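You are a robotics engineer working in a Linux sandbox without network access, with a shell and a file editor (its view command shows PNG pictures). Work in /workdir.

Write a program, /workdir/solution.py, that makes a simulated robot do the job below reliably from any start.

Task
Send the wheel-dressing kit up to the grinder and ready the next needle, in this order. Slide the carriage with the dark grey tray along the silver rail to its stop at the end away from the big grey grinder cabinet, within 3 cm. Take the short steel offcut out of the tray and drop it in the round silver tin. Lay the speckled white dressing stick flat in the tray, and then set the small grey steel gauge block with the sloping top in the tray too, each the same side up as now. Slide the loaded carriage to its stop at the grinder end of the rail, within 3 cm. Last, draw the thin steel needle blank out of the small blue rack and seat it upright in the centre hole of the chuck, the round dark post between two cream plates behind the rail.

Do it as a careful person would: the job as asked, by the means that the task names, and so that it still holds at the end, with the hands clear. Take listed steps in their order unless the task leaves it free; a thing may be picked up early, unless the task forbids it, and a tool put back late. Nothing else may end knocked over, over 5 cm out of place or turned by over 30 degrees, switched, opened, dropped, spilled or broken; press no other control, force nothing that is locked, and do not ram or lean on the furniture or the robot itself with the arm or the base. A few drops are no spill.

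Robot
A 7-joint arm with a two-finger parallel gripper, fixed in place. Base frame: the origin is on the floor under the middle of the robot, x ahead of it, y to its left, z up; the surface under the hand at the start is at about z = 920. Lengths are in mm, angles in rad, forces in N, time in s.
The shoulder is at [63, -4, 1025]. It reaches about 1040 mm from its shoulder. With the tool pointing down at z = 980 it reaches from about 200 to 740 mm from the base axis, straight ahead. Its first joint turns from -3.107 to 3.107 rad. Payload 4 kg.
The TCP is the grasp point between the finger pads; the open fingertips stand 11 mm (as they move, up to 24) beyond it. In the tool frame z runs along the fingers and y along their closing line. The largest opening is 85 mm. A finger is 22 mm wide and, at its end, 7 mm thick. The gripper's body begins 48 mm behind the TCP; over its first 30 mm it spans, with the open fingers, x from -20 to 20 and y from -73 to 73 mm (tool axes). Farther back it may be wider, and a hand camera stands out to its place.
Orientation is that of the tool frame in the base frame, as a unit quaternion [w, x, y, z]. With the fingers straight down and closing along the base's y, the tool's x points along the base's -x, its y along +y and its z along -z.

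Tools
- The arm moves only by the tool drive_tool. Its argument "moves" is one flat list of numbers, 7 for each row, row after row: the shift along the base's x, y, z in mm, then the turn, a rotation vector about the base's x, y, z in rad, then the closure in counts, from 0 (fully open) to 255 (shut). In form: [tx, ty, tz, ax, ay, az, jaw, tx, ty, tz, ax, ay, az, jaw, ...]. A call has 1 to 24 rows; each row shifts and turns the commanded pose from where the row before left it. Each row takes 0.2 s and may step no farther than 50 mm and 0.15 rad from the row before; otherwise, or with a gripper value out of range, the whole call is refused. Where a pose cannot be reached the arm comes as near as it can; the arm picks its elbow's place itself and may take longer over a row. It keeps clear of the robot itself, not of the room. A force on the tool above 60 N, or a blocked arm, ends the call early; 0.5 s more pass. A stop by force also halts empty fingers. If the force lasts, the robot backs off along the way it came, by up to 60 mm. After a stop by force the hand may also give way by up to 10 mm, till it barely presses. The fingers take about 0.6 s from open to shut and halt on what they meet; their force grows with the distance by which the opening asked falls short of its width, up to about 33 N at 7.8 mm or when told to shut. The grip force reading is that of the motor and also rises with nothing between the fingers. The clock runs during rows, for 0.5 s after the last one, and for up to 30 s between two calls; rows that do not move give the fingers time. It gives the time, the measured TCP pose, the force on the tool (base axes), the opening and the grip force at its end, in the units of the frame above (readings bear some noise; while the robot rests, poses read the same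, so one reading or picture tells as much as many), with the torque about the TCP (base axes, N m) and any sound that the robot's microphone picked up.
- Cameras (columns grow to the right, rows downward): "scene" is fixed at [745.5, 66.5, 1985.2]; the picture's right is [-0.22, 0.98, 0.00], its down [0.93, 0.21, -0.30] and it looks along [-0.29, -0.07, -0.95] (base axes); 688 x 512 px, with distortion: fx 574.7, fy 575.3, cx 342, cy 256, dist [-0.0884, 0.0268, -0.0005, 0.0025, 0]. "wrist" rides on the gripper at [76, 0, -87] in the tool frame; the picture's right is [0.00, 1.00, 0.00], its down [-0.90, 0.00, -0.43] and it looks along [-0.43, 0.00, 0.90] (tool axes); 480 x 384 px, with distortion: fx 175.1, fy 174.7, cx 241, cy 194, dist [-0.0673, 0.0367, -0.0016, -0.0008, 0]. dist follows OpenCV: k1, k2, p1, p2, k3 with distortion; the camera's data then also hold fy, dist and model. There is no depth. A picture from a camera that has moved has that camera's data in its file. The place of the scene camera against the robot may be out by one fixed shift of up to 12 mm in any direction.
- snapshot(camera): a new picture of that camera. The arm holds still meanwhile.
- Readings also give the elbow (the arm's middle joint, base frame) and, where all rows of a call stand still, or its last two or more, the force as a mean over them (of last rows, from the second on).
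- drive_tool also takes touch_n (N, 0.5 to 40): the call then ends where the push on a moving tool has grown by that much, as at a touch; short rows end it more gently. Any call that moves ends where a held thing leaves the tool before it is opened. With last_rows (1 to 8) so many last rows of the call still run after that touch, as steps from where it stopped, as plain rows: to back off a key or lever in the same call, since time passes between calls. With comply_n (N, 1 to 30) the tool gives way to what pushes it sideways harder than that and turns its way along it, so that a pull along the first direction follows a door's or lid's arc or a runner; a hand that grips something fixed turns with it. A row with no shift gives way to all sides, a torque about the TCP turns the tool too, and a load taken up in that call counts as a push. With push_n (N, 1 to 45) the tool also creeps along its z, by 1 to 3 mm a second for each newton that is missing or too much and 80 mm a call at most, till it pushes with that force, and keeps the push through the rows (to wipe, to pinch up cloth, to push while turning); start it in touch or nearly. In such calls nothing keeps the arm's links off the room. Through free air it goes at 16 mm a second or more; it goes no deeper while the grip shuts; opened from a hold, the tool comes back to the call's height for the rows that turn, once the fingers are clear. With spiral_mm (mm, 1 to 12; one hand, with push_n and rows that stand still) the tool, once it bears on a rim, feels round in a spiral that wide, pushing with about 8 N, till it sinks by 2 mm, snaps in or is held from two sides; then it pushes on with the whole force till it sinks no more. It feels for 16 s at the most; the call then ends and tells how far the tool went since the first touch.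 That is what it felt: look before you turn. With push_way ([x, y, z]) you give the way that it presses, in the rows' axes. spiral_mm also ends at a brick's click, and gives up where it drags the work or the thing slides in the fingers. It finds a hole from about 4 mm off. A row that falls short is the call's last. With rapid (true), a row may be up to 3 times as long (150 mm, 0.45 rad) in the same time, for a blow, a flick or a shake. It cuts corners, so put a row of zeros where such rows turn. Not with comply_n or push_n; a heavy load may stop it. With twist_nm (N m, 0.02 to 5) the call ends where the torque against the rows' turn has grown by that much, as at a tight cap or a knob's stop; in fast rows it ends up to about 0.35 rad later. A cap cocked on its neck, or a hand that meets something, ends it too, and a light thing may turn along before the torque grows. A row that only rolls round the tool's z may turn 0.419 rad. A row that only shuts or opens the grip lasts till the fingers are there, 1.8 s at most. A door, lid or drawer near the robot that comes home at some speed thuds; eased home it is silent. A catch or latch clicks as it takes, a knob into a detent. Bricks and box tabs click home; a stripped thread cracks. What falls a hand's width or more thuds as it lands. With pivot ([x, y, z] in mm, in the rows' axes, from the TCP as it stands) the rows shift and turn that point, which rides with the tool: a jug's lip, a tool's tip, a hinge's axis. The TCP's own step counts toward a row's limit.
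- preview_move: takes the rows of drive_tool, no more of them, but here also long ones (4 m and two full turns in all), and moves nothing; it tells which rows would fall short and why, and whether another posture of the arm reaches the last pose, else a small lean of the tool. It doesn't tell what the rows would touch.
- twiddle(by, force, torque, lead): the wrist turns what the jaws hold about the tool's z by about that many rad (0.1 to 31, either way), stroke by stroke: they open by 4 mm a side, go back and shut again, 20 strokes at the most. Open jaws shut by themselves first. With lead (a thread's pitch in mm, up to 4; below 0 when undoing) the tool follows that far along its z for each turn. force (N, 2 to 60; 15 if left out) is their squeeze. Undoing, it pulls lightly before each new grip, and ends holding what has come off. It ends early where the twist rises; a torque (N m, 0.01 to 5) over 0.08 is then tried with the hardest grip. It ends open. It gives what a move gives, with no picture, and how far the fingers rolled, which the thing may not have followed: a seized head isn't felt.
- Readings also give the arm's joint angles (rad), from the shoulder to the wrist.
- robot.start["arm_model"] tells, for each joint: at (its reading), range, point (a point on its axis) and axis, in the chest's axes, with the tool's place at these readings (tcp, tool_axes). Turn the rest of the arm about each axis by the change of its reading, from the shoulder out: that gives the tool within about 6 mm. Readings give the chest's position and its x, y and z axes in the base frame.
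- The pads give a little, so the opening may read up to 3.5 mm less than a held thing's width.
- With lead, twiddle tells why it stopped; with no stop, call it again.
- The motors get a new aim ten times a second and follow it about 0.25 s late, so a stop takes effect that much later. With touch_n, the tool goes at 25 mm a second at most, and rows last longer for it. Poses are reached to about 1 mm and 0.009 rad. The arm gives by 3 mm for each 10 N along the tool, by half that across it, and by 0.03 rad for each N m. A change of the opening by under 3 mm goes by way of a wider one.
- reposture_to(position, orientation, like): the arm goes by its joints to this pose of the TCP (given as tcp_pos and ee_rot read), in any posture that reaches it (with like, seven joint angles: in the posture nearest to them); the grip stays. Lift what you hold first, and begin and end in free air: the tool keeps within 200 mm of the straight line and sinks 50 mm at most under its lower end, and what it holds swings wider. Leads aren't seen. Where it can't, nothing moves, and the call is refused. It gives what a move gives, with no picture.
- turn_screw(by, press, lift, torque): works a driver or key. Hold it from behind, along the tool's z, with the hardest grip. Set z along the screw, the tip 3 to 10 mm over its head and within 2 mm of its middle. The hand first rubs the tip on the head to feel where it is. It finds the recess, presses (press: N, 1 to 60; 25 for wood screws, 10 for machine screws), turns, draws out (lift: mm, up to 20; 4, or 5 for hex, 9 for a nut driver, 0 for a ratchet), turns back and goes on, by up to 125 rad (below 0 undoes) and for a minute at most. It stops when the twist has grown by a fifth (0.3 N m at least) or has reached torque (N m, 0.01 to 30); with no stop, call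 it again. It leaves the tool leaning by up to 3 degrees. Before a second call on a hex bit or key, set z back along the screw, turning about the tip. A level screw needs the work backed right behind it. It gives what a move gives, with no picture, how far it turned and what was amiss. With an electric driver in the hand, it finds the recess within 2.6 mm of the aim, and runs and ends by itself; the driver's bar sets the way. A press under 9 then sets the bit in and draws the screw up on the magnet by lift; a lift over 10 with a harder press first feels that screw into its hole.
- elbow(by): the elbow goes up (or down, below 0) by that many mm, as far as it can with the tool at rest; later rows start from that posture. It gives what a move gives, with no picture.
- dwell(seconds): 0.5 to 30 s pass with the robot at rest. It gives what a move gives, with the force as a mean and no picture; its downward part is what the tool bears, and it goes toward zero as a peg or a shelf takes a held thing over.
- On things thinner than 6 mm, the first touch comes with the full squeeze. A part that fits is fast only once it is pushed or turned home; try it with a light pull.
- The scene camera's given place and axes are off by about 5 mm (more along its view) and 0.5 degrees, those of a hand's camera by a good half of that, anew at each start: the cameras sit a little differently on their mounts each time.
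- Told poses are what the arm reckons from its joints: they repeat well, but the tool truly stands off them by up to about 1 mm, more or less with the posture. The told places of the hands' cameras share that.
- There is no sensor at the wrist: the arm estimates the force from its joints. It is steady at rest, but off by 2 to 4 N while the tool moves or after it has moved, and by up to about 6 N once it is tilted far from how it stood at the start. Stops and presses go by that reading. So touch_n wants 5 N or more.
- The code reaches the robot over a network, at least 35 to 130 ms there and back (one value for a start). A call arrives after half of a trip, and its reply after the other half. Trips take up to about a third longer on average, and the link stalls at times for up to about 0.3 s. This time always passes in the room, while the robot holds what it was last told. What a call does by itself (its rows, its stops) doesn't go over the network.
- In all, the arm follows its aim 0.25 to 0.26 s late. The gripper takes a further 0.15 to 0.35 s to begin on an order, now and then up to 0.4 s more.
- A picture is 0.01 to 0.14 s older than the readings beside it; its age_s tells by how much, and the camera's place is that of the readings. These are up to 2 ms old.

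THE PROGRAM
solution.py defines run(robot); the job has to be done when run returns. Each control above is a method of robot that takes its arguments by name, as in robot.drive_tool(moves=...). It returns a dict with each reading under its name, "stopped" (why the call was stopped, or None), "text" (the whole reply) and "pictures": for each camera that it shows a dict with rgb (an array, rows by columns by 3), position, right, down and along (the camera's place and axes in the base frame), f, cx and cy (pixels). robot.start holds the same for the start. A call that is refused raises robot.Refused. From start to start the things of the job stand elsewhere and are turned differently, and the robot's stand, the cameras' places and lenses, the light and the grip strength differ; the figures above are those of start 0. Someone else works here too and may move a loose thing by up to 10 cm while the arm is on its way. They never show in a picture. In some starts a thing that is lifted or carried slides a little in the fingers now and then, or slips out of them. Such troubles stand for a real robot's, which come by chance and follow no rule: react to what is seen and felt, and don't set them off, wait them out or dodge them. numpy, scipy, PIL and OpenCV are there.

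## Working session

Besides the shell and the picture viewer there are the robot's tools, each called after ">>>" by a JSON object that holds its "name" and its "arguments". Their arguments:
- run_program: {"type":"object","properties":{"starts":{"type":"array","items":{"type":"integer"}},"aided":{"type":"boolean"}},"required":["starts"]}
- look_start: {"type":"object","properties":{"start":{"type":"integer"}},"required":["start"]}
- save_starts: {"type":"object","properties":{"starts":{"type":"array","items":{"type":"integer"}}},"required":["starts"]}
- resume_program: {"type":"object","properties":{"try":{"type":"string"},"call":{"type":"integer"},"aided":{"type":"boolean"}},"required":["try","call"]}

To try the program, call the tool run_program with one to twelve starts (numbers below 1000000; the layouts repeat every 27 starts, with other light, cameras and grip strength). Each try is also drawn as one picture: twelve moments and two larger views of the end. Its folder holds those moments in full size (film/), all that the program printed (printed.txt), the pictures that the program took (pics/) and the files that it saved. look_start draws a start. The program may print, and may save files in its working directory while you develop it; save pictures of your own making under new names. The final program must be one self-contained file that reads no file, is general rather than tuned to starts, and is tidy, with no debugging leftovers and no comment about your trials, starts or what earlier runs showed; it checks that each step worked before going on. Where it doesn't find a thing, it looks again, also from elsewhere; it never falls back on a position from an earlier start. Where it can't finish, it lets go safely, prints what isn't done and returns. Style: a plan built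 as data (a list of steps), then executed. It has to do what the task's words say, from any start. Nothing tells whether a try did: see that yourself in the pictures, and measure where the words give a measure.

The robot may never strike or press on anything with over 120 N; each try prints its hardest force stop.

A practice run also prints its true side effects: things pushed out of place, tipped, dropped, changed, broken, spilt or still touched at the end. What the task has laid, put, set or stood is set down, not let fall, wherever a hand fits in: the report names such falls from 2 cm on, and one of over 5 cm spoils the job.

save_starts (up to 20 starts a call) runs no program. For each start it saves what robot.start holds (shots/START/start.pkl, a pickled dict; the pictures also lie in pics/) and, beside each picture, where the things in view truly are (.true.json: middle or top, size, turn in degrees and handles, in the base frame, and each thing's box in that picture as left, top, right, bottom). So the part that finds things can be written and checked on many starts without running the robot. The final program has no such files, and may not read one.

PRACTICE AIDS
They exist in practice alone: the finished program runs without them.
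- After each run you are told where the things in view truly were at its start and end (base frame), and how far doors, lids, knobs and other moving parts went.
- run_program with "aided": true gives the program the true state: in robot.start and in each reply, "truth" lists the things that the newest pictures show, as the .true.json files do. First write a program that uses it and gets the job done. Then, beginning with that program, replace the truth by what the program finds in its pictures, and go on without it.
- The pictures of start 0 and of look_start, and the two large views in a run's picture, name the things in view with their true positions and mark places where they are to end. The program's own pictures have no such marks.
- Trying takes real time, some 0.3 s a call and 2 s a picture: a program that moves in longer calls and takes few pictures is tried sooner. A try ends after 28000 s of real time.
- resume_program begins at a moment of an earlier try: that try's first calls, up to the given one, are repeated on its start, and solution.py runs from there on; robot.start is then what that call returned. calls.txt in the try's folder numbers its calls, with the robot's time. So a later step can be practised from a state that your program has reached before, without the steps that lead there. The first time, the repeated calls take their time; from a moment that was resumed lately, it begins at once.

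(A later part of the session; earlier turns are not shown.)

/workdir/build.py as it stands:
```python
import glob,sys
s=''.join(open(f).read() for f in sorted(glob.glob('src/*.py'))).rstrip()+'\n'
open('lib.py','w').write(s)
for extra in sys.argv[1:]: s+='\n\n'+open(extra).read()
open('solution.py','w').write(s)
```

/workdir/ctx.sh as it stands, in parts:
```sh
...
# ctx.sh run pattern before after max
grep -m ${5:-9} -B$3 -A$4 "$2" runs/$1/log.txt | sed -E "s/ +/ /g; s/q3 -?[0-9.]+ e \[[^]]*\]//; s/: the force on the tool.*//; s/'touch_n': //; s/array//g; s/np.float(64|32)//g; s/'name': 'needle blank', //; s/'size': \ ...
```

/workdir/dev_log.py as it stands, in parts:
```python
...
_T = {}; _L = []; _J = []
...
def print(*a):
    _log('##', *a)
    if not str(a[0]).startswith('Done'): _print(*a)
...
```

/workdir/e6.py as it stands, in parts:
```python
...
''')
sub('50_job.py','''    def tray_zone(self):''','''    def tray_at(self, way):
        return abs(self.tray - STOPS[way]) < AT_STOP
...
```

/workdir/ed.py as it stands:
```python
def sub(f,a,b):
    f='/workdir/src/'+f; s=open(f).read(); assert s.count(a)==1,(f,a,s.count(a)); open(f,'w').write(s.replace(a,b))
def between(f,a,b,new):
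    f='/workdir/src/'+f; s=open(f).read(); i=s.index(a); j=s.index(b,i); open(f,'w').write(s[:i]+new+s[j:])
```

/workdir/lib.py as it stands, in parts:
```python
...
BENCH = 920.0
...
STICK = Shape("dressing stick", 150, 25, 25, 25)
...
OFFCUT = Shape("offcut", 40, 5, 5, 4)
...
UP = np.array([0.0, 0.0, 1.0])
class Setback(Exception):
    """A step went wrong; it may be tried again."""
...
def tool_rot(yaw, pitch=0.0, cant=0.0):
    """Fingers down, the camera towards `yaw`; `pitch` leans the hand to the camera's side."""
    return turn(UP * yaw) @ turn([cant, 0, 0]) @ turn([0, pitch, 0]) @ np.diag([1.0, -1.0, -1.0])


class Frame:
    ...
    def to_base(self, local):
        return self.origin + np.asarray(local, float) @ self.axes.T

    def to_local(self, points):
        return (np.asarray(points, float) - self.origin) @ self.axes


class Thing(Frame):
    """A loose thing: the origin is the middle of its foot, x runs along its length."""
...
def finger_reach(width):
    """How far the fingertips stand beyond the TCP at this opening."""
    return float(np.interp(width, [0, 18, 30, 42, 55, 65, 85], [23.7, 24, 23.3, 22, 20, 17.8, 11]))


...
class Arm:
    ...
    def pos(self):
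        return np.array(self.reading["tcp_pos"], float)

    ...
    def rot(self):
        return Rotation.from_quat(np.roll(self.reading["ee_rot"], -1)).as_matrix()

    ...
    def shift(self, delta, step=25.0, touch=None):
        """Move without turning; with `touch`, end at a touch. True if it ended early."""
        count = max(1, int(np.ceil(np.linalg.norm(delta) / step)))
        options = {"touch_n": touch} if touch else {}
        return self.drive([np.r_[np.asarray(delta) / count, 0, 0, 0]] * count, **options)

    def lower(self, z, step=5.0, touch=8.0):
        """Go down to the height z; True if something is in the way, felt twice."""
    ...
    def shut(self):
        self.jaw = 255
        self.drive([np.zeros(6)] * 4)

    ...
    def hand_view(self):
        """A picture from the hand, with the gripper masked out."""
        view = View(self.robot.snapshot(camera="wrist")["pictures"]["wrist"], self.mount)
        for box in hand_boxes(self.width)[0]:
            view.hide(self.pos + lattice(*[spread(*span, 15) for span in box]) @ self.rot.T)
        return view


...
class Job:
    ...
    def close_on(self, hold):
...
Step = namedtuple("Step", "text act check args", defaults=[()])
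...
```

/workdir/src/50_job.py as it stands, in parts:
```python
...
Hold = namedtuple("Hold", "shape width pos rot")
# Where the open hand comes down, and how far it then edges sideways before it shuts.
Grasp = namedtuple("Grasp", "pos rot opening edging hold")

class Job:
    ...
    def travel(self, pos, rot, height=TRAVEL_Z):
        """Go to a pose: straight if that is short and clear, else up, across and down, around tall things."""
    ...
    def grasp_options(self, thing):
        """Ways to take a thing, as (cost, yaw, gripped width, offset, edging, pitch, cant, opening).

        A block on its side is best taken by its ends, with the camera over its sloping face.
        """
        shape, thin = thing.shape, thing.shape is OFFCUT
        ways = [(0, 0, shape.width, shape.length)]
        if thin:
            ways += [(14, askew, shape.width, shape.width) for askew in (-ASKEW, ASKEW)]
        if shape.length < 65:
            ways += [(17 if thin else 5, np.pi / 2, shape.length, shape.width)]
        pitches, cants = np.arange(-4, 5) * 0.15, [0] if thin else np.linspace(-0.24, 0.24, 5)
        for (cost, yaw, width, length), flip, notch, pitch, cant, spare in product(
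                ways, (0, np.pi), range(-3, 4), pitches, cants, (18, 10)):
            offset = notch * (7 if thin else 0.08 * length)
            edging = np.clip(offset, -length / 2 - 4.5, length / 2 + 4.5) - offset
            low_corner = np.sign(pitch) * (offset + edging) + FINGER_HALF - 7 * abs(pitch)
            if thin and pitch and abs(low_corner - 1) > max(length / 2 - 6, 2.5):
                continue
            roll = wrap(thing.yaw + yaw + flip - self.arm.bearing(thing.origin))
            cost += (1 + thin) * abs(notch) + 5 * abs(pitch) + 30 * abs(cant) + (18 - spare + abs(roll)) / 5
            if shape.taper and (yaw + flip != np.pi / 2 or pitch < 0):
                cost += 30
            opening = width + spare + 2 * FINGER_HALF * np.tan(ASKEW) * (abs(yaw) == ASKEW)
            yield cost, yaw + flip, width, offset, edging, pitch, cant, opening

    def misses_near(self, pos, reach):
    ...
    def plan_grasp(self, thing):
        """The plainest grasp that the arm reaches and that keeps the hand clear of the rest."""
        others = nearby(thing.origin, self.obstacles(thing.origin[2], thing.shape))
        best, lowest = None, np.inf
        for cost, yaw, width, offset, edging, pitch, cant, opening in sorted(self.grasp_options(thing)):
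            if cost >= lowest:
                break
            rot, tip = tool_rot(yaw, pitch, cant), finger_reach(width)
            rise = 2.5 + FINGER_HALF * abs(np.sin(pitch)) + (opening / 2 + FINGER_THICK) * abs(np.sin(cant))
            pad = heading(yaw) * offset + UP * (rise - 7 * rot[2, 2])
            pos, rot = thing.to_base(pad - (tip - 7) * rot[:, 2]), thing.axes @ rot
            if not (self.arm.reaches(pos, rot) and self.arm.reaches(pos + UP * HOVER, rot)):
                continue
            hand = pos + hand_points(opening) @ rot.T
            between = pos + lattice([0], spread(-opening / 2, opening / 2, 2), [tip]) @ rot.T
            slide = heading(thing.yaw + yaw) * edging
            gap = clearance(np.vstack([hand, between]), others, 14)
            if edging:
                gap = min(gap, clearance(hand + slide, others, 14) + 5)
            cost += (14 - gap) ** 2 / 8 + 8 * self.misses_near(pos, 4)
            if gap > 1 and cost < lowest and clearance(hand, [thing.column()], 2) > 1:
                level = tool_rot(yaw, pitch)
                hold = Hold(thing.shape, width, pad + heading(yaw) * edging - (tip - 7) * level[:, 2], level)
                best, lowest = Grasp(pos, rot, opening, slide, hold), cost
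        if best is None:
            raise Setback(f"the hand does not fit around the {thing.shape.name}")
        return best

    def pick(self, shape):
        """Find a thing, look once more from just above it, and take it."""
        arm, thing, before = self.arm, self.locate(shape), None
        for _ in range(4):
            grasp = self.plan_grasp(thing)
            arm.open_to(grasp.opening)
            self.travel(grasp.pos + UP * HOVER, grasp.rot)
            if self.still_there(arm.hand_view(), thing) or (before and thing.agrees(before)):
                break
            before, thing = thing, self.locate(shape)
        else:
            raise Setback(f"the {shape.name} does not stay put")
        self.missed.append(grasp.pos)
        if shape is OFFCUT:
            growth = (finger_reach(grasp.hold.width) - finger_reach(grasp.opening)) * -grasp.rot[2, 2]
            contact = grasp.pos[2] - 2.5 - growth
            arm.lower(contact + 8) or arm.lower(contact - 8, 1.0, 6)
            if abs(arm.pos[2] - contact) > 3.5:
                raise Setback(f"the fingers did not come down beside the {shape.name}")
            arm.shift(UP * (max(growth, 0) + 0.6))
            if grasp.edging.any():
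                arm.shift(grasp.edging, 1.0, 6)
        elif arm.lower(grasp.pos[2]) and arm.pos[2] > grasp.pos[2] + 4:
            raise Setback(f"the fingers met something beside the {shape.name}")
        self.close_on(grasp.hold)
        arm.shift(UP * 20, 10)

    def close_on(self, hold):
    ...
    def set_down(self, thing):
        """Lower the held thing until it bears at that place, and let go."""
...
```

```bash
cd /workdir && cat > e7.py <<'E'
from ed import *
sub('50_job.py','''# Where the open hand comes down, and how far it then edges sideways before it shuts.
Grasp = namedtuple("Grasp", "pos rot opening edging hold")''','''# Where the open hand comes down, and which way it then edges on, by feel, before it shuts.
Grasp = namedtuple("Grasp", "pos rot opening edging hold")''')
sub('50_job.py','''as (cost, yaw, gripped width, offset, edging, pitch, cant, opening).

        A block on its side is best taken by its ends, with the camera over its sloping face.
''','''as (cost, yaw, gripped width, offset, edging, pitch, cant, opening, height).

        A block on its side is best taken by its ends, with the camera over its sloping face.
        A stick that lies along the cable chain can only be taken by its top.
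''')
sub('50_job.py','''            yield cost, yaw + flip, width, offset, edging, pitch, cant, opening
''','''            for height in (0, shape.height - 4) if shape is STICK and not (pitch or cant) else (0,):
                yield cost + 3 * height, yaw + flip, width, offset, edging, pitch, cant, opening, height
''')
sub('50_job.py','''pitch, cant, opening in sorted(''','''pitch, cant, opening, height in sorted(''')
sub('50_job.py','''UP * (rise - 7 * rot[2, 2])''','''UP * (height + rise - 7 * rot[2, 2])''')
sub('50_job.py','''Grasp(pos, rot, opening, slide, hold), cost''','''Grasp(pos, rot, opening, slide - UP * height / 4, hold), cost''')
sub('50_job.py','''            if grasp.edging.any():
                arm.shift(grasp.edging, 1.0, 6)
        elif arm.lower(grasp.pos[2]) and arm.pos[2] > grasp.pos[2] + 4:
            raise Setback(f"the fingers met something beside the {shape.name}")
''','''        elif arm.lower(grasp.pos[2]) and arm.pos[2] > grasp.pos[2] + 4:
            raise Setback(f"the fingers met something beside the {shape.name}")
        if grasp.edging.any():
            arm.shift(grasp.edging, 1.0, 6)
''')
E
python3 e7.py && cat > dev_band.py <<'E'
def _band(job):
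    arm = job.arm; rail = job.rail
    x = {585: -71, 535: -76, 635: -90}[int(round((rail.origin[0] - 35) / 50) * 50 + 35)]
    if not arm.held: job.pick(STICK)
    job.set_down(min((Thing(STICK, rail.to_base([-95, 110, BENCH]), rail.yaw + s * np.pi / 2) for s in (-1, 1)), key=lambda t: -(t.axes @ arm.held.rot)[0, 0]))
    arm.shut(); job.travel(rail.to_base([-130, 110, BENCH + 29]), tool_rot(rail.yaw + np.pi / 2))
    arm.shift(rail.axes[:, 0] * (x - 19.5 + 130), 3); arm.shift(-rail.axes[:, 0] * 10); arm.shift(UP * 100); arm.hand_view()
    print('PUT', rail.to_local(_T['white dressing stick']['centre']))
PLAN = [PLAN[0], Step('band', _band, lambda job: True), PLAN[1], PLAN[3], PLAN[7]]
ATTEMPTS = 6
E
python3 build.py dev_log.py dev_band.py && python3 -c "import solution"
```

```text
(no output)
```

>>> {"name": "run_program", "arguments": {"starts": [3,7,23], "aided": true}}

```text
start 3: the program ran to its end; ended at 290 s after 119 calls; force stops 0; side effects: none; picture: runs/037_start3/film.png
truly, at the start (base frame, mm): shuttle carriage middle [583.0, -100.0, 978.0], slid to 250.0 (shut 0.0, open 600.0); steel offcut middle [580.0, -120.0, 986.0], turned 0.0 degrees; scrap tin middle [320.0, -244.0, 945.0], turned 57.0 degrees; white dressing stick middle [372.0, 202.0, 932.0], turned 155.0 degrees; shuttle tray top [581.0, -100.0, 984.0], turned -90.0 degrees; angle gauge block middle [356.0, 412.0, 932.0], turned -156.0 degrees; needle blank middle [366.0, 59.0, 986.0], turned -90.0 degrees; index chuck bore top [685.0, 167.0, 1000.0], turned -90.0 degrees; blue needle rack middle [400.0, 61.0, 942.0], turned 0.0 degrees; needle pallet middle [710.0, -21.0, 1176.0], turned -91.0 degrees; needle pallet middle [711.0, -22.0, 1196.0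], turned -90.0 degrees; needle pallet middle [711.0, -23.0, 1155.0], turned -90.0 degrees; needle pallet middle [710.0, -22.0, 1135.0], turned -90.0 degrees; needle pallet middle [711.0, -21.0, 1114.0], turned -91.0 degrees; needle pallet middle [710.0, -23.0, 1094.0], turned -90.0 degrees; needle pallet middle [711.0, -22.0, 1073.0], turned -90.0 degrees
truly, at the end (base frame, mm): shuttle carriage middle [583.0, 250.0, 978.0], slid to 600.0 (shut 0.0, open 600.0); steel offcut middle [580.0, 230.0, 986.0], turned 0.0 degrees; scrap tin middle [320.0, -244.0, 945.0], turned 57.0 degrees; white dressing stick middle [560.0, 273.0, 996.0], turned -90.0 degrees; shuttle tray top [581.0, 250.0, 984.0], turned -90.0 degrees; angle gauge block middle [356.0, 412.0, 932.0], turned -156.0 degrees; needle blank middle [366.0, 59.0, 986.0], turned -90.0 degrees; index chuck bore top [685.0, 167.0, 1000.0], turned -90.0 degrees; blue needle rack middle [400.0, 61.0, 942.0], turned 0.0 degrees; index chuck middle [685.0, 167.0, 1006.0], turned to 0.0 degrees (shut 0.0, open 240.0); needle pallet middle [710.0, -21.0, 1176.0], turned -91.0 degrees; needle pallet middle [710.0, -22.0, 1135.0], turned -90.0 degrees; needle pallet middle [711.0, -23.0, 1155.0], turned -90.0 degrees; needle pallet middle [711.0, -22.0, 1196.0], turned -90.0 degrees; needle pallet middle [711.0, -21.0, 1114.0], turned -91.0 degrees; white index wheel middle [654.0, 368.0, 975.0], turned to 0.0 degrees (shut 0.0, open 240.0)
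truly, parts that move: shuttle carriage slides from 0 (shut) to 600 (open) mm: 250 at the start, 244.3 to 600 on the way, 600 at the end; index chuck turns from 0 (shut) to 240 (open) degrees: 0 at the start, 0 to 0 on the way, 0 at the end; white index wheel turns from 0 (shut) to 240 (open) degrees: 0 at the start, 0 to 0 on the way, 0 at the end
PUT [-72.33 175.51 932.  ]
lay the dressing stick in the tray: the hand does not fit around the dressing stick
lay the dressing stick in the tray: the hand does not fit around the dressing stick

start 7: the program ran to its end; ended at 281 s after 115 calls; force stops 0; side effects: none; picture: runs/037_start7/film.png
truly, at the start (base frame, mm): shuttle carriage middle [533.0, -100.0, 978.0], slid to 250.0 (shut 0.0, open 600.0); steel offcut middle [530.0, -120.0, 986.0], turned 0.0 degrees; scrap tin middle [395.0, 33.0, 945.0], turned -84.0 degrees; white dressing stick middle [379.0, 335.0, 932.0], turned 39.0 degrees; shuttle tray top [531.0, -100.0, 984.0], turned -90.0 degrees; angle gauge block middle [283.0, 193.0, 932.0], turned 167.0 degrees; needle blank middle [316.0, 124.0, 986.0], turned -90.0 degrees; index chuck bore top [635.0, 167.0, 1000.0], turned -90.0 degrees; start button middle [113.0, -378.0, 1220.0], slid to -0.0 (shut 0.0, open 4.0); speed switch middle [115.0, -373.0, 1100.0], turned to 0.0 degrees (shut 0.0, open 90.0); sponge middle [622.0, -274.0, 936.0]; needle pallet middle [661.0, -22.0, 1196.0], turned -90.0 degrees; needle pallet middle [660.0, -21.0, 1176.0], turned -91.0 degrees; needle pallet middle [661.0, -23.0, 1155.0], turned -90.0 degrees; needle pallet middle [660.0, -22.0, 1135.0], turned -90.0 degrees; needle pallet middle [661.0, -21.0, 1114.0], turned -91.0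 degrees
truly, at the end (base frame, mm): shuttle carriage middle [533.0, 250.0, 978.0], slid to 600.0 (shut 0.0, open 600.0); steel offcut middle [530.0, 230.0, 986.0], turned 0.0 degrees; scrap tin middle [395.0, 33.0, 945.0], turned -84.0 degrees; white dressing stick middle [511.0, 274.0, 996.0], turned -90.0 degrees; shuttle tray top [531.0, 250.0, 984.0], turned -90.0 degrees; angle gauge block middle [283.0, 193.0, 932.0], turned 167.0 degrees; needle blank middle [316.0, 124.0, 986.0], turned -90.0 degrees; index chuck bore top [635.0, 167.0, 1000.0], turned -90.0 degrees; blue needle rack middle [350.0, 126.0, 942.0], turned 0.0 degrees; index chuck middle [635.0, 167.0, 1006.0], turned to 0.0 degrees (shut 0.0, open 240.0); needle pallet middle [660.0, -21.0, 1176.0], turned -91.0 degrees; needle pallet middle [660.0, -22.0, 1135.0], turned -90.0 degrees; needle pallet middle [661.0, -23.0, 1155.0], turned -90.0 degrees; needle pallet middle [661.0, -22.0, 1196.0], turned -90.0 degrees; needle pallet middle [661.0, -21.0, 1114.0], turned -91.0 degrees; needle pallet middle [660.0, -23.0, 1094.0], turned -90.0 degrees
truly, parts that move: shuttle carriage slides from 0 (shut) to 600 (open) mm: 250 at the start, 242.5 to 600 on the way, 600 at the end; start button slides from 0 (shut) to 4 (open) mm: -0 at the start, -0 to -0 on the way, -0 at the end; speed switch turns from 0 (shut) to 90 (open) degrees: 0 at the start, 0 to 0 on the way, 0 at the end; index chuck turns from 0 (shut) to 240 (open) degrees: 0 at the start, 0 to 0 on the way, 0 at the end; white index wheel turns from 0 (shut) to 240 (open) degrees: 0 at the start, 0 to 0 on the way, 0 at the end
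PUT [-70.41 108.81 932.  ]
lay the dressing stick in the tray: the hand does not fit around the dressing stick
lay the dressing stick in the tray: the hand does not fit around the dressing stick

start 23: the program ran to its end; ended at 254 s after 103 calls; force stops 0; side effects: none; picture: runs/037_start23/film.png
truly, at the start (base frame, mm): shuttle carriage middle [633.0, -100.0, 978.0], slid to 250.0 (shut 0.0, open 600.0); steel offcut middle [630.0, -120.0, 986.0], turned 0.0 degrees; scrap tin middle [538.0, 16.0, 945.0], turned -83.0 degrees; white dressing stick middle [404.0, 300.0, 932.0], turned 65.0 degrees; shuttle tray top [631.0, -100.0, 984.0], turned -90.0 degrees; angle gauge block middle [392.0, 428.0, 932.0], turned 95.0 degrees; needle blank middle [416.0, 136.0, 986.0], turned -90.0 degrees; index chuck bore top [735.0, 167.0, 1000.0], turned -90.0 degrees; start button middle [213.0, -378.0, 1220.0], slid to -0.0 (shut 0.0, open 4.0); speed switch middle [215.0, -373.0, 1100.0], turned to 0.0 degrees (shut 0.0, open 90.0); stop button middle [138.0, -350.0, 1220.0], slid to -0.0 (shut 0.0, open 4.0); mode switch middle [215.0, -373.0, 1000.0], turned to 0.0 degrees (shut 0.0, open 90.0); lamp switch middle [13.0, -297.0, 1100.0], turned to 90.0 degrees (shut 0.0, open 90.0); blue needle rack middle [450.0, 138.0, 942.0], turned 0.0 degrees; main switch middle [-85.0, -260.0, 1100.0], turned to 90.0 degrees (shut 0.0, open 90.0)
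truly, at the end (base frame, mm): shuttle carriage middle [633.0, -104.0, 978.0], slid to 245.7 (shut 0.0, open 600.0); steel offcut middle [630.0, -124.0, 986.0], turned 0.0 degrees; scrap tin middle [538.0, 16.0, 945.0], turned -83.0 degrees; white dressing stick middle [552.0, 279.0, 932.0], turned 91.0 degrees; shuttle tray top [631.0, -104.0, 984.0], turned -90.0 degrees; angle gauge block middle [392.0, 428.0, 932.0], turned 95.0 degrees; needle blank middle [416.0, 136.0, 986.0], turned -90.0 degrees; index chuck bore top [735.0, 167.0, 1000.0], turned -90.0 degrees; blue needle rack middle [450.0, 138.0, 942.0], turned 0.0 degrees; index chuck middle [735.0, 167.0, 1006.0], turned to 0.0 degrees (shut 0.0, open 240.0); needle pallet middle [760.0, -21.0, 1176.0], turned -90.0 degrees; needle pallet middle [760.0, -22.0, 1135.0], turned -90.0 degrees; needle pallet middle [761.0, -23.0, 1155.0], turned -89.0 degrees; needle pallet middle [761.0, -22.0, 1196.0], turned -90.0 degrees; needle pallet middle [761.0, -21.0, 1114.0], turned -91.0 degrees; white index wheel middle [704.0, 368.0, 975.0], turned to 0.0 degrees (shut 0.0, open 240.0)
truly, parts that move: shuttle carriage slides from 0 (shut) to 600 (open) mm: 250 at the start, 245.7 to 600 on the way, 245.7 at the end; start button slides from 0 (shut) to 4 (open) mm: -0 at the start, -0 to -0 on the way, -0 at the end; speed switch turns from 0 (shut) to 90 (open) degrees: 0 at the start, 0 to 0 on the way, 0 at the end; stop button slides from 0 (shut) to 4 (open) mm: -0 at the start, -0 to -0 on the way, -0 at the end; mode switch turns from 0 (shut) to 90 (open) degrees: 0 at the start, 0 to 0 on the way, 0 at the end; lamp switch turns from 0 (shut) to 90 (open) degrees: 90 at the start, 90 to 90 on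 the way, 90 at the end; main switch turns from 0 (shut) to 90 (open) degrees: 90 at the start, 90 to 90 on the way, 90 at the end; coolant switch turns from 0 (shut) to 90 (open) degrees: 0 at the start, 0 to 0 on the way, 0 at the end
PUT [-84.6  110.62 932.  ]
lay the dressing stick in the tray: the hand does not fit around the dressing stick
lay the dressing stick in the tray: the hand does not fit around the dressing stick
lay the dressing stick in the tray: the fingers met something beside the dressing stick
lay the dressing stick in the tray: the fingers met something beside the dressing stick
lay the dressing stick in the tray: the fingers met something beside the dressing stick
lay the dressing stick in the tray: the fingers met something beside the dressing stick
Not done: lay the dressing stick in the tray; take the hand away
```

```bash
cd /workdir && grep -A9 "    grasp" runs/037_start23/log.txt | tail -n +12 | grep -v "saw\|snap\|^--" | sed -E "s/ +/ /g; s/q3 -?[0-9.]+ e \[[^]]*\]//; s/: the force on the tool.*//; s/'touch_n': //; s/ t [0-9.]+ p//" | cut -c1-150 | head -16; echo; grep -A12 "    grasp" runs/037_start3/log.txt | tail -n +15 | grep -v "saw\|snap\|^--" | sed -E "s/ +/ /g; s/q3 -?[0-9.]+ e \[[^]]*\]//; s/: the force on the tool.*//; s/'touch_n': //; s/ t [0-9.]+ p//" | cut -c1-150 | head -9
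```

```text
 grasp [551.9 276.08 946.09] z [ 0. 0. -1.] y [1. 0.01 0. ] 35.0 [ 0. 0. 26.09] gap 3.3
75 drive 3 [0. 0. 0.] 150 [497.8, 322.4, 1105.1] F [-0.7, 0.7, -0.4] w 34.8  
76 drive 20 [ 54.1 -46.3 -114. ] 150 [550.4, 276.3, 991.0] F [1.0, 0.9, -0.9] w 34.8  
77 elbow 1 [0 0 0] 0 {'by': 300} [550.3, 276.4, 991.1] F [-0.9, 0.6, 0.3] w 34.8  
79 drive 10 [ 0. 0. -45.] 150 {8.0} [551.1, 276.2, 953.1] F [0.0, 0.2, -0.9] w 34.8  stopped in row 10
80 drive 6 [ 0. 0. -6.] 150 {8.0} [551.1, 276.2, 953.0] F [-0.9, 0.0, -1.0] w 34.8  stopped in row 6
## lay the dressing stick in the tray: the fingers met something beside the dressing stick
81 drive 2 [ 0. 0. 45.] 150 [550.5, 276.1, 997.7] F [1.0, 0.1, -0.4] w 34.8  
 grasp [552.28 281.46 947.47] z [ 0. -0.15 -0.99] y [1. 0.01 0. ] 35.0 [ 2.48 0. 27.47] gap 3.4
84 drive 5 [ -0.3 76.5 -112.6] 150 [551.7, 281.6, 992.0] F [0.4, 1.3, -0.6] w 34.8  
86 drive 9 [ 0. 0. -44.5] 150 {8.0} [552.0, 281.9, 954.0] F [-1.2, 0.8, 0.9] w 34.8  stopped in row 9
87 drive 6 [ 0. 0. -6.] 150 {8.0} [552.4, 282.0, 954.0] F [-1.9, -1.0, 0.0] w 34.8  stopped in row 6
## lay the dressing stick in the tray: the fingers met something beside the dressing stick
88 drive 2 [ 0. 0. 45.] 150 [551.2, 281.5, 998.4] F [-1.1, 0.0, -1.4] w 34.8  
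89 drive 5 [ 1.5 -73.6 106.6] 150 [553.0, 207.8, 1105.1] F [-0.2, 0.6, 0.1] w 34.8  
 grasp [552.41 266.78 946.09] z [ 0. 0. -1.] y [1. 0.01 0. ] 35.0 [-12. 0. 26.09] gap 3.3

 grasp [514.42 341.08 967.09] z [ 0. 0. -1.] y [1. 0.01 0. ] 43.0 [ 0. 0. 47.09] gap 3.2
76 drive 3 [0. 0. 0.] 127 [454.4, 379.3, 1104.4] F [1.6, 0.3, 0.0] w 42.3  
77 drive 17 [ 60. -38.2 -92.3] 127 [515.3, 341.2, 1011.7] F [0.4, -1.6, -0.4] w 42.3  
79 drive 9 [ 0. 0. -44.6] 127 {8.0} [515.7, 340.5, 966.4] F [0.6, -0.1, -0.2] w 42.3  
80 drive 6 [ 0. 0. -5.2] 127 {6} [515.7, 341.2, 961.8] F [0.0, 0.3, -1.5] w 42.3  
81 drive 4 [0. 0. 0.] 255 [515.6, 341.2, 961.7] F [0.0, 0.3, -1.8] w 24.8  
82 drive 2 [ 0. 0. 20.] 255 [515.3, 340.5, 981.4] F [-0.4, 1.0, -2.4] w 24.8  
83 drive 10 [-89.3 -98.7 10.7] 255 [425.8, 242.3, 992.3] F [0.8, 0.4, -0.9] w 24.8  
85 drive 4 [ 0. 0. -15.2] 255 {8.0} [425.8, 242.1, 976.5] F [-0.5, -1.2, -2.5] w 24.8  
```

```bash
cd /workdir && cat > e8.py <<'E'
from ed import *
between('50_job.py','''        self.missed.append(grasp.pos)
''','''    def close_on(''','''        self.missed.append(grasp.pos)
        self.come_down(grasp)
        if grasp.edging.any():
            arm.shift(grasp.edging, 1.0, 6)
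        self.close_on(grasp.hold._replace(pos=grasp.hold.pos + UP * (arm.pos - grasp.pos)))
        arm.shift(UP * 20, 10)

    def come_down(self, grasp):
        """Lower the open hand: for the thin offcut by feeling the floor; after misses a shallower grip will do."""
        arm, shape, z = self.arm, grasp.hold.shape, grasp.pos[2]
        if shape is OFFCUT:
            growth = (finger_reach(grasp.hold.width) - finger_reach(grasp.opening)) * -grasp.rot[2, 2]
            contact = z - 2.5 - growth
            arm.lower(contact + 8) or arm.lower(contact - 8, 1.0, 6)
            if abs(arm.pos[2] - contact) > 3.5:
                raise Setback(f"the fingers did not come down beside the {shape.name}")
            arm.shift(UP * (max(growth, 0) + 0.6))
        elif arm.lower(z) and arm.pos[2] > z + min(4 * len(self.missed), shape.face / 2):
            raise Setback(f"the fingers met something beside the {shape.name}")

''')
E
python3 e8.py && python3 build.py dev_log.py dev_band.py && python3 -c "import solution" && awk 'length>120{print FILENAME": "FNR}' src/*.py; cat > tidy.py <<'E'
import ast,re,collections
s=open('lib.py').read(); t=ast.parse(s)
words=collections.Counter(re.findall(r'[A-Za-z_]\w*',s))
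for n in ast.walk(t):
    if isinstance(n,(ast.FunctionDef,ast.ClassDef)) and words[n.name]<2: print('unused',n.name)
    if isinstance(n,ast.Attribute) and isinstance(n.ctx,ast.Store):
        if not any(isinstance(m,ast.Attribute) and m.attr==n.attr and isinstance(m.ctx,ast.Load) for m in ast.walk(t)): print('attr',n.attr)
    if isinstance(n,ast.FunctionDef):
        st={m.id for m in ast.walk(n) if isinstance(m,ast.Name) and isinstance(m.ctx,ast.Store)}|{a.arg for a in n.args.args}
        ld={m.id for m in ast.walk(n) if isinstance(m,ast.Name) and isinstance(m.ctx,ast.Load)}
        for v in st-ld-{'_','self'}: print('local',n.name,v)
for n in t.body:
    if isinstance(n,ast.Assign):
        for m in ast.walk(n.targets[0]):
            if isinstance(m,ast.Name) and words[m.id]<2: print('const',m.id)
E
python3 tidy.py
```

```text
local lies_in_tray _wish
local locate_fallen_needle chain_links
```

>>> {"name": "run_program", "arguments": {"starts": [23], "aided": true}}

```text
start 23: the program ran to its end; ended at 299 s after 126 calls; force stops 0; side effects: none; picture: runs/038_start23/film.png
truly, at the start (base frame, mm): shuttle carriage middle [633.0, -100.0, 978.0], slid to 250.0 (shut 0.0, open 600.0); steel offcut middle [630.0, -120.0, 986.0], turned 0.0 degrees; scrap tin middle [538.0, 16.0, 945.0], turned -83.0 degrees; white dressing stick middle [404.0, 300.0, 932.0], turned 65.0 degrees; shuttle tray top [631.0, -100.0, 984.0], turned -90.0 degrees; angle gauge block middle [392.0, 428.0, 932.0], turned 95.0 degrees; needle blank middle [416.0, 136.0, 986.0], turned -90.0 degrees; index chuck bore top [735.0, 167.0, 1000.0], turned -90.0 degrees; start button middle [213.0, -378.0, 1220.0], slid to -0.0 (shut 0.0, open 4.0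); speed switch middle [215.0, -373.0, 1100.0], turned to 0.0 degrees (shut 0.0, open 90.0); stop button middle [138.0, -350.0, 1220.0], slid to -0.0 (shut 0.0, open 4.0); mode switch middle [215.0, -373.0, 1000.0], turned to 0.0 degrees (shut 0.0, open 90.0); lamp switch middle [13.0, -297.0, 1100.0], turned to 90.0 degrees (shut 0.0, open 90.0); blue needle rack middle [450.0, 138.0, 942.0], turned 0.0 degrees; main switch middle [-85.0, -260.0, 1100.0], turned to 90.0 degrees (shut 0.0, open 90.0)
truly, at the end (base frame, mm): shuttle carriage middle [633.0, 250.0, 978.0], slid to 600.0 (shut 0.0, open 600.0); steel offcut middle [630.0, 230.0, 986.0], turned 0.0 degrees; scrap tin middle [538.0, 16.0, 945.0], turned -83.0 degrees; white dressing stick middle [611.0, 275.0, 996.0], turned 91.0 degrees; shuttle tray top [631.0, 250.0, 984.0], turned -90.0 degrees; angle gauge block middle [392.0, 428.0, 932.0], turned 95.0 degrees; needle blank middle [416.0, 136.0, 986.0], turned -90.0 degrees; index chuck bore top [735.0, 167.0, 1000.0], turned -90.0 degrees; blue needle rack middle [450.0, 138.0, 942.0], turned 0.0 degrees; index chuck middle [735.0, 167.0, 1006.0], turned to 0.0 degrees (shut 0.0, open 240.0); needle pallet middle [760.0, -21.0, 1176.0], turned -90.0 degrees; needle pallet middle [760.0, -22.0, 1135.0], turned -90.0 degrees; needle pallet middle [761.0, -22.0, 1196.0], turned -90.0 degrees; needle pallet middle [761.0, -21.0, 1114.0], turned -91.0 degrees; white index wheel middle [704.0, 368.0, 975.0], turned to 0.0 degrees (shut 0.0, open 240.0); needle pallet middle [761.0, -22.0, 1073.0], turned -90.0 degrees
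truly, parts that move: shuttle carriage slides from 0 (shut) to 600 (open) mm: 250 at the start, 245.5 to 600 on the way, 600 at the end; start button slides from 0 (shut) to 4 (open) mm: -0 at the start, -0 to -0 on the way, -0 at the end; speed switch turns from 0 (shut) to 90 (open) degrees: 0 at the start, 0 to 0 on the way, 0 at the end; stop button slides from 0 (shut) to 4 (open) mm: -0 at the start, -0 to -0 on the way, -0 at the end; mode switch turns from 0 (shut) to 90 (open) degrees: 0 at the start, 0 to 0 on the way, 0 at the end; lamp switch turns from 0 (shut) to 90 (open) degrees: 90 at the start, 90 to 90 on the way, 90 at the end; main switch turns from 0 (shut) to 90 (open) degrees: 90 at the start, 90 to 90 on the way, 90 at the end; coolant switch turns from 0 (shut) to 90 (open) degrees: 0 at the start, 0 to 0 on the way, 0 at the end
PUT [-84.37 110.6  932.  ]
lay the dressing stick in the tray: the hand does not fit around the dressing stick
lay the dressing stick in the tray: the hand does not fit around the dressing stick
lay the dressing stick in the tray: the fingers met something beside the dressing stick
```

```bash
cd /workdir && grep -n "chain_links" src/*.py; python3 build.py && python3 tidy.py; wc -l solution.py; cat build.py
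```

```text
src/60_steps.py:226:    chain_links, *hidden = job.machine()
local lies_in_tray _wish
local locate_fallen_needle chain_links
1824 solution.py
import glob,sys
s=''.join(open(f).read() for f in sorted(glob.glob('src/*.py'))).rstrip()+'\n'
open('lib.py','w').write(s)
for extra in sys.argv[1:]: s+='\n\n'+open(extra).read()
open('solution.py','w').write(s)
```

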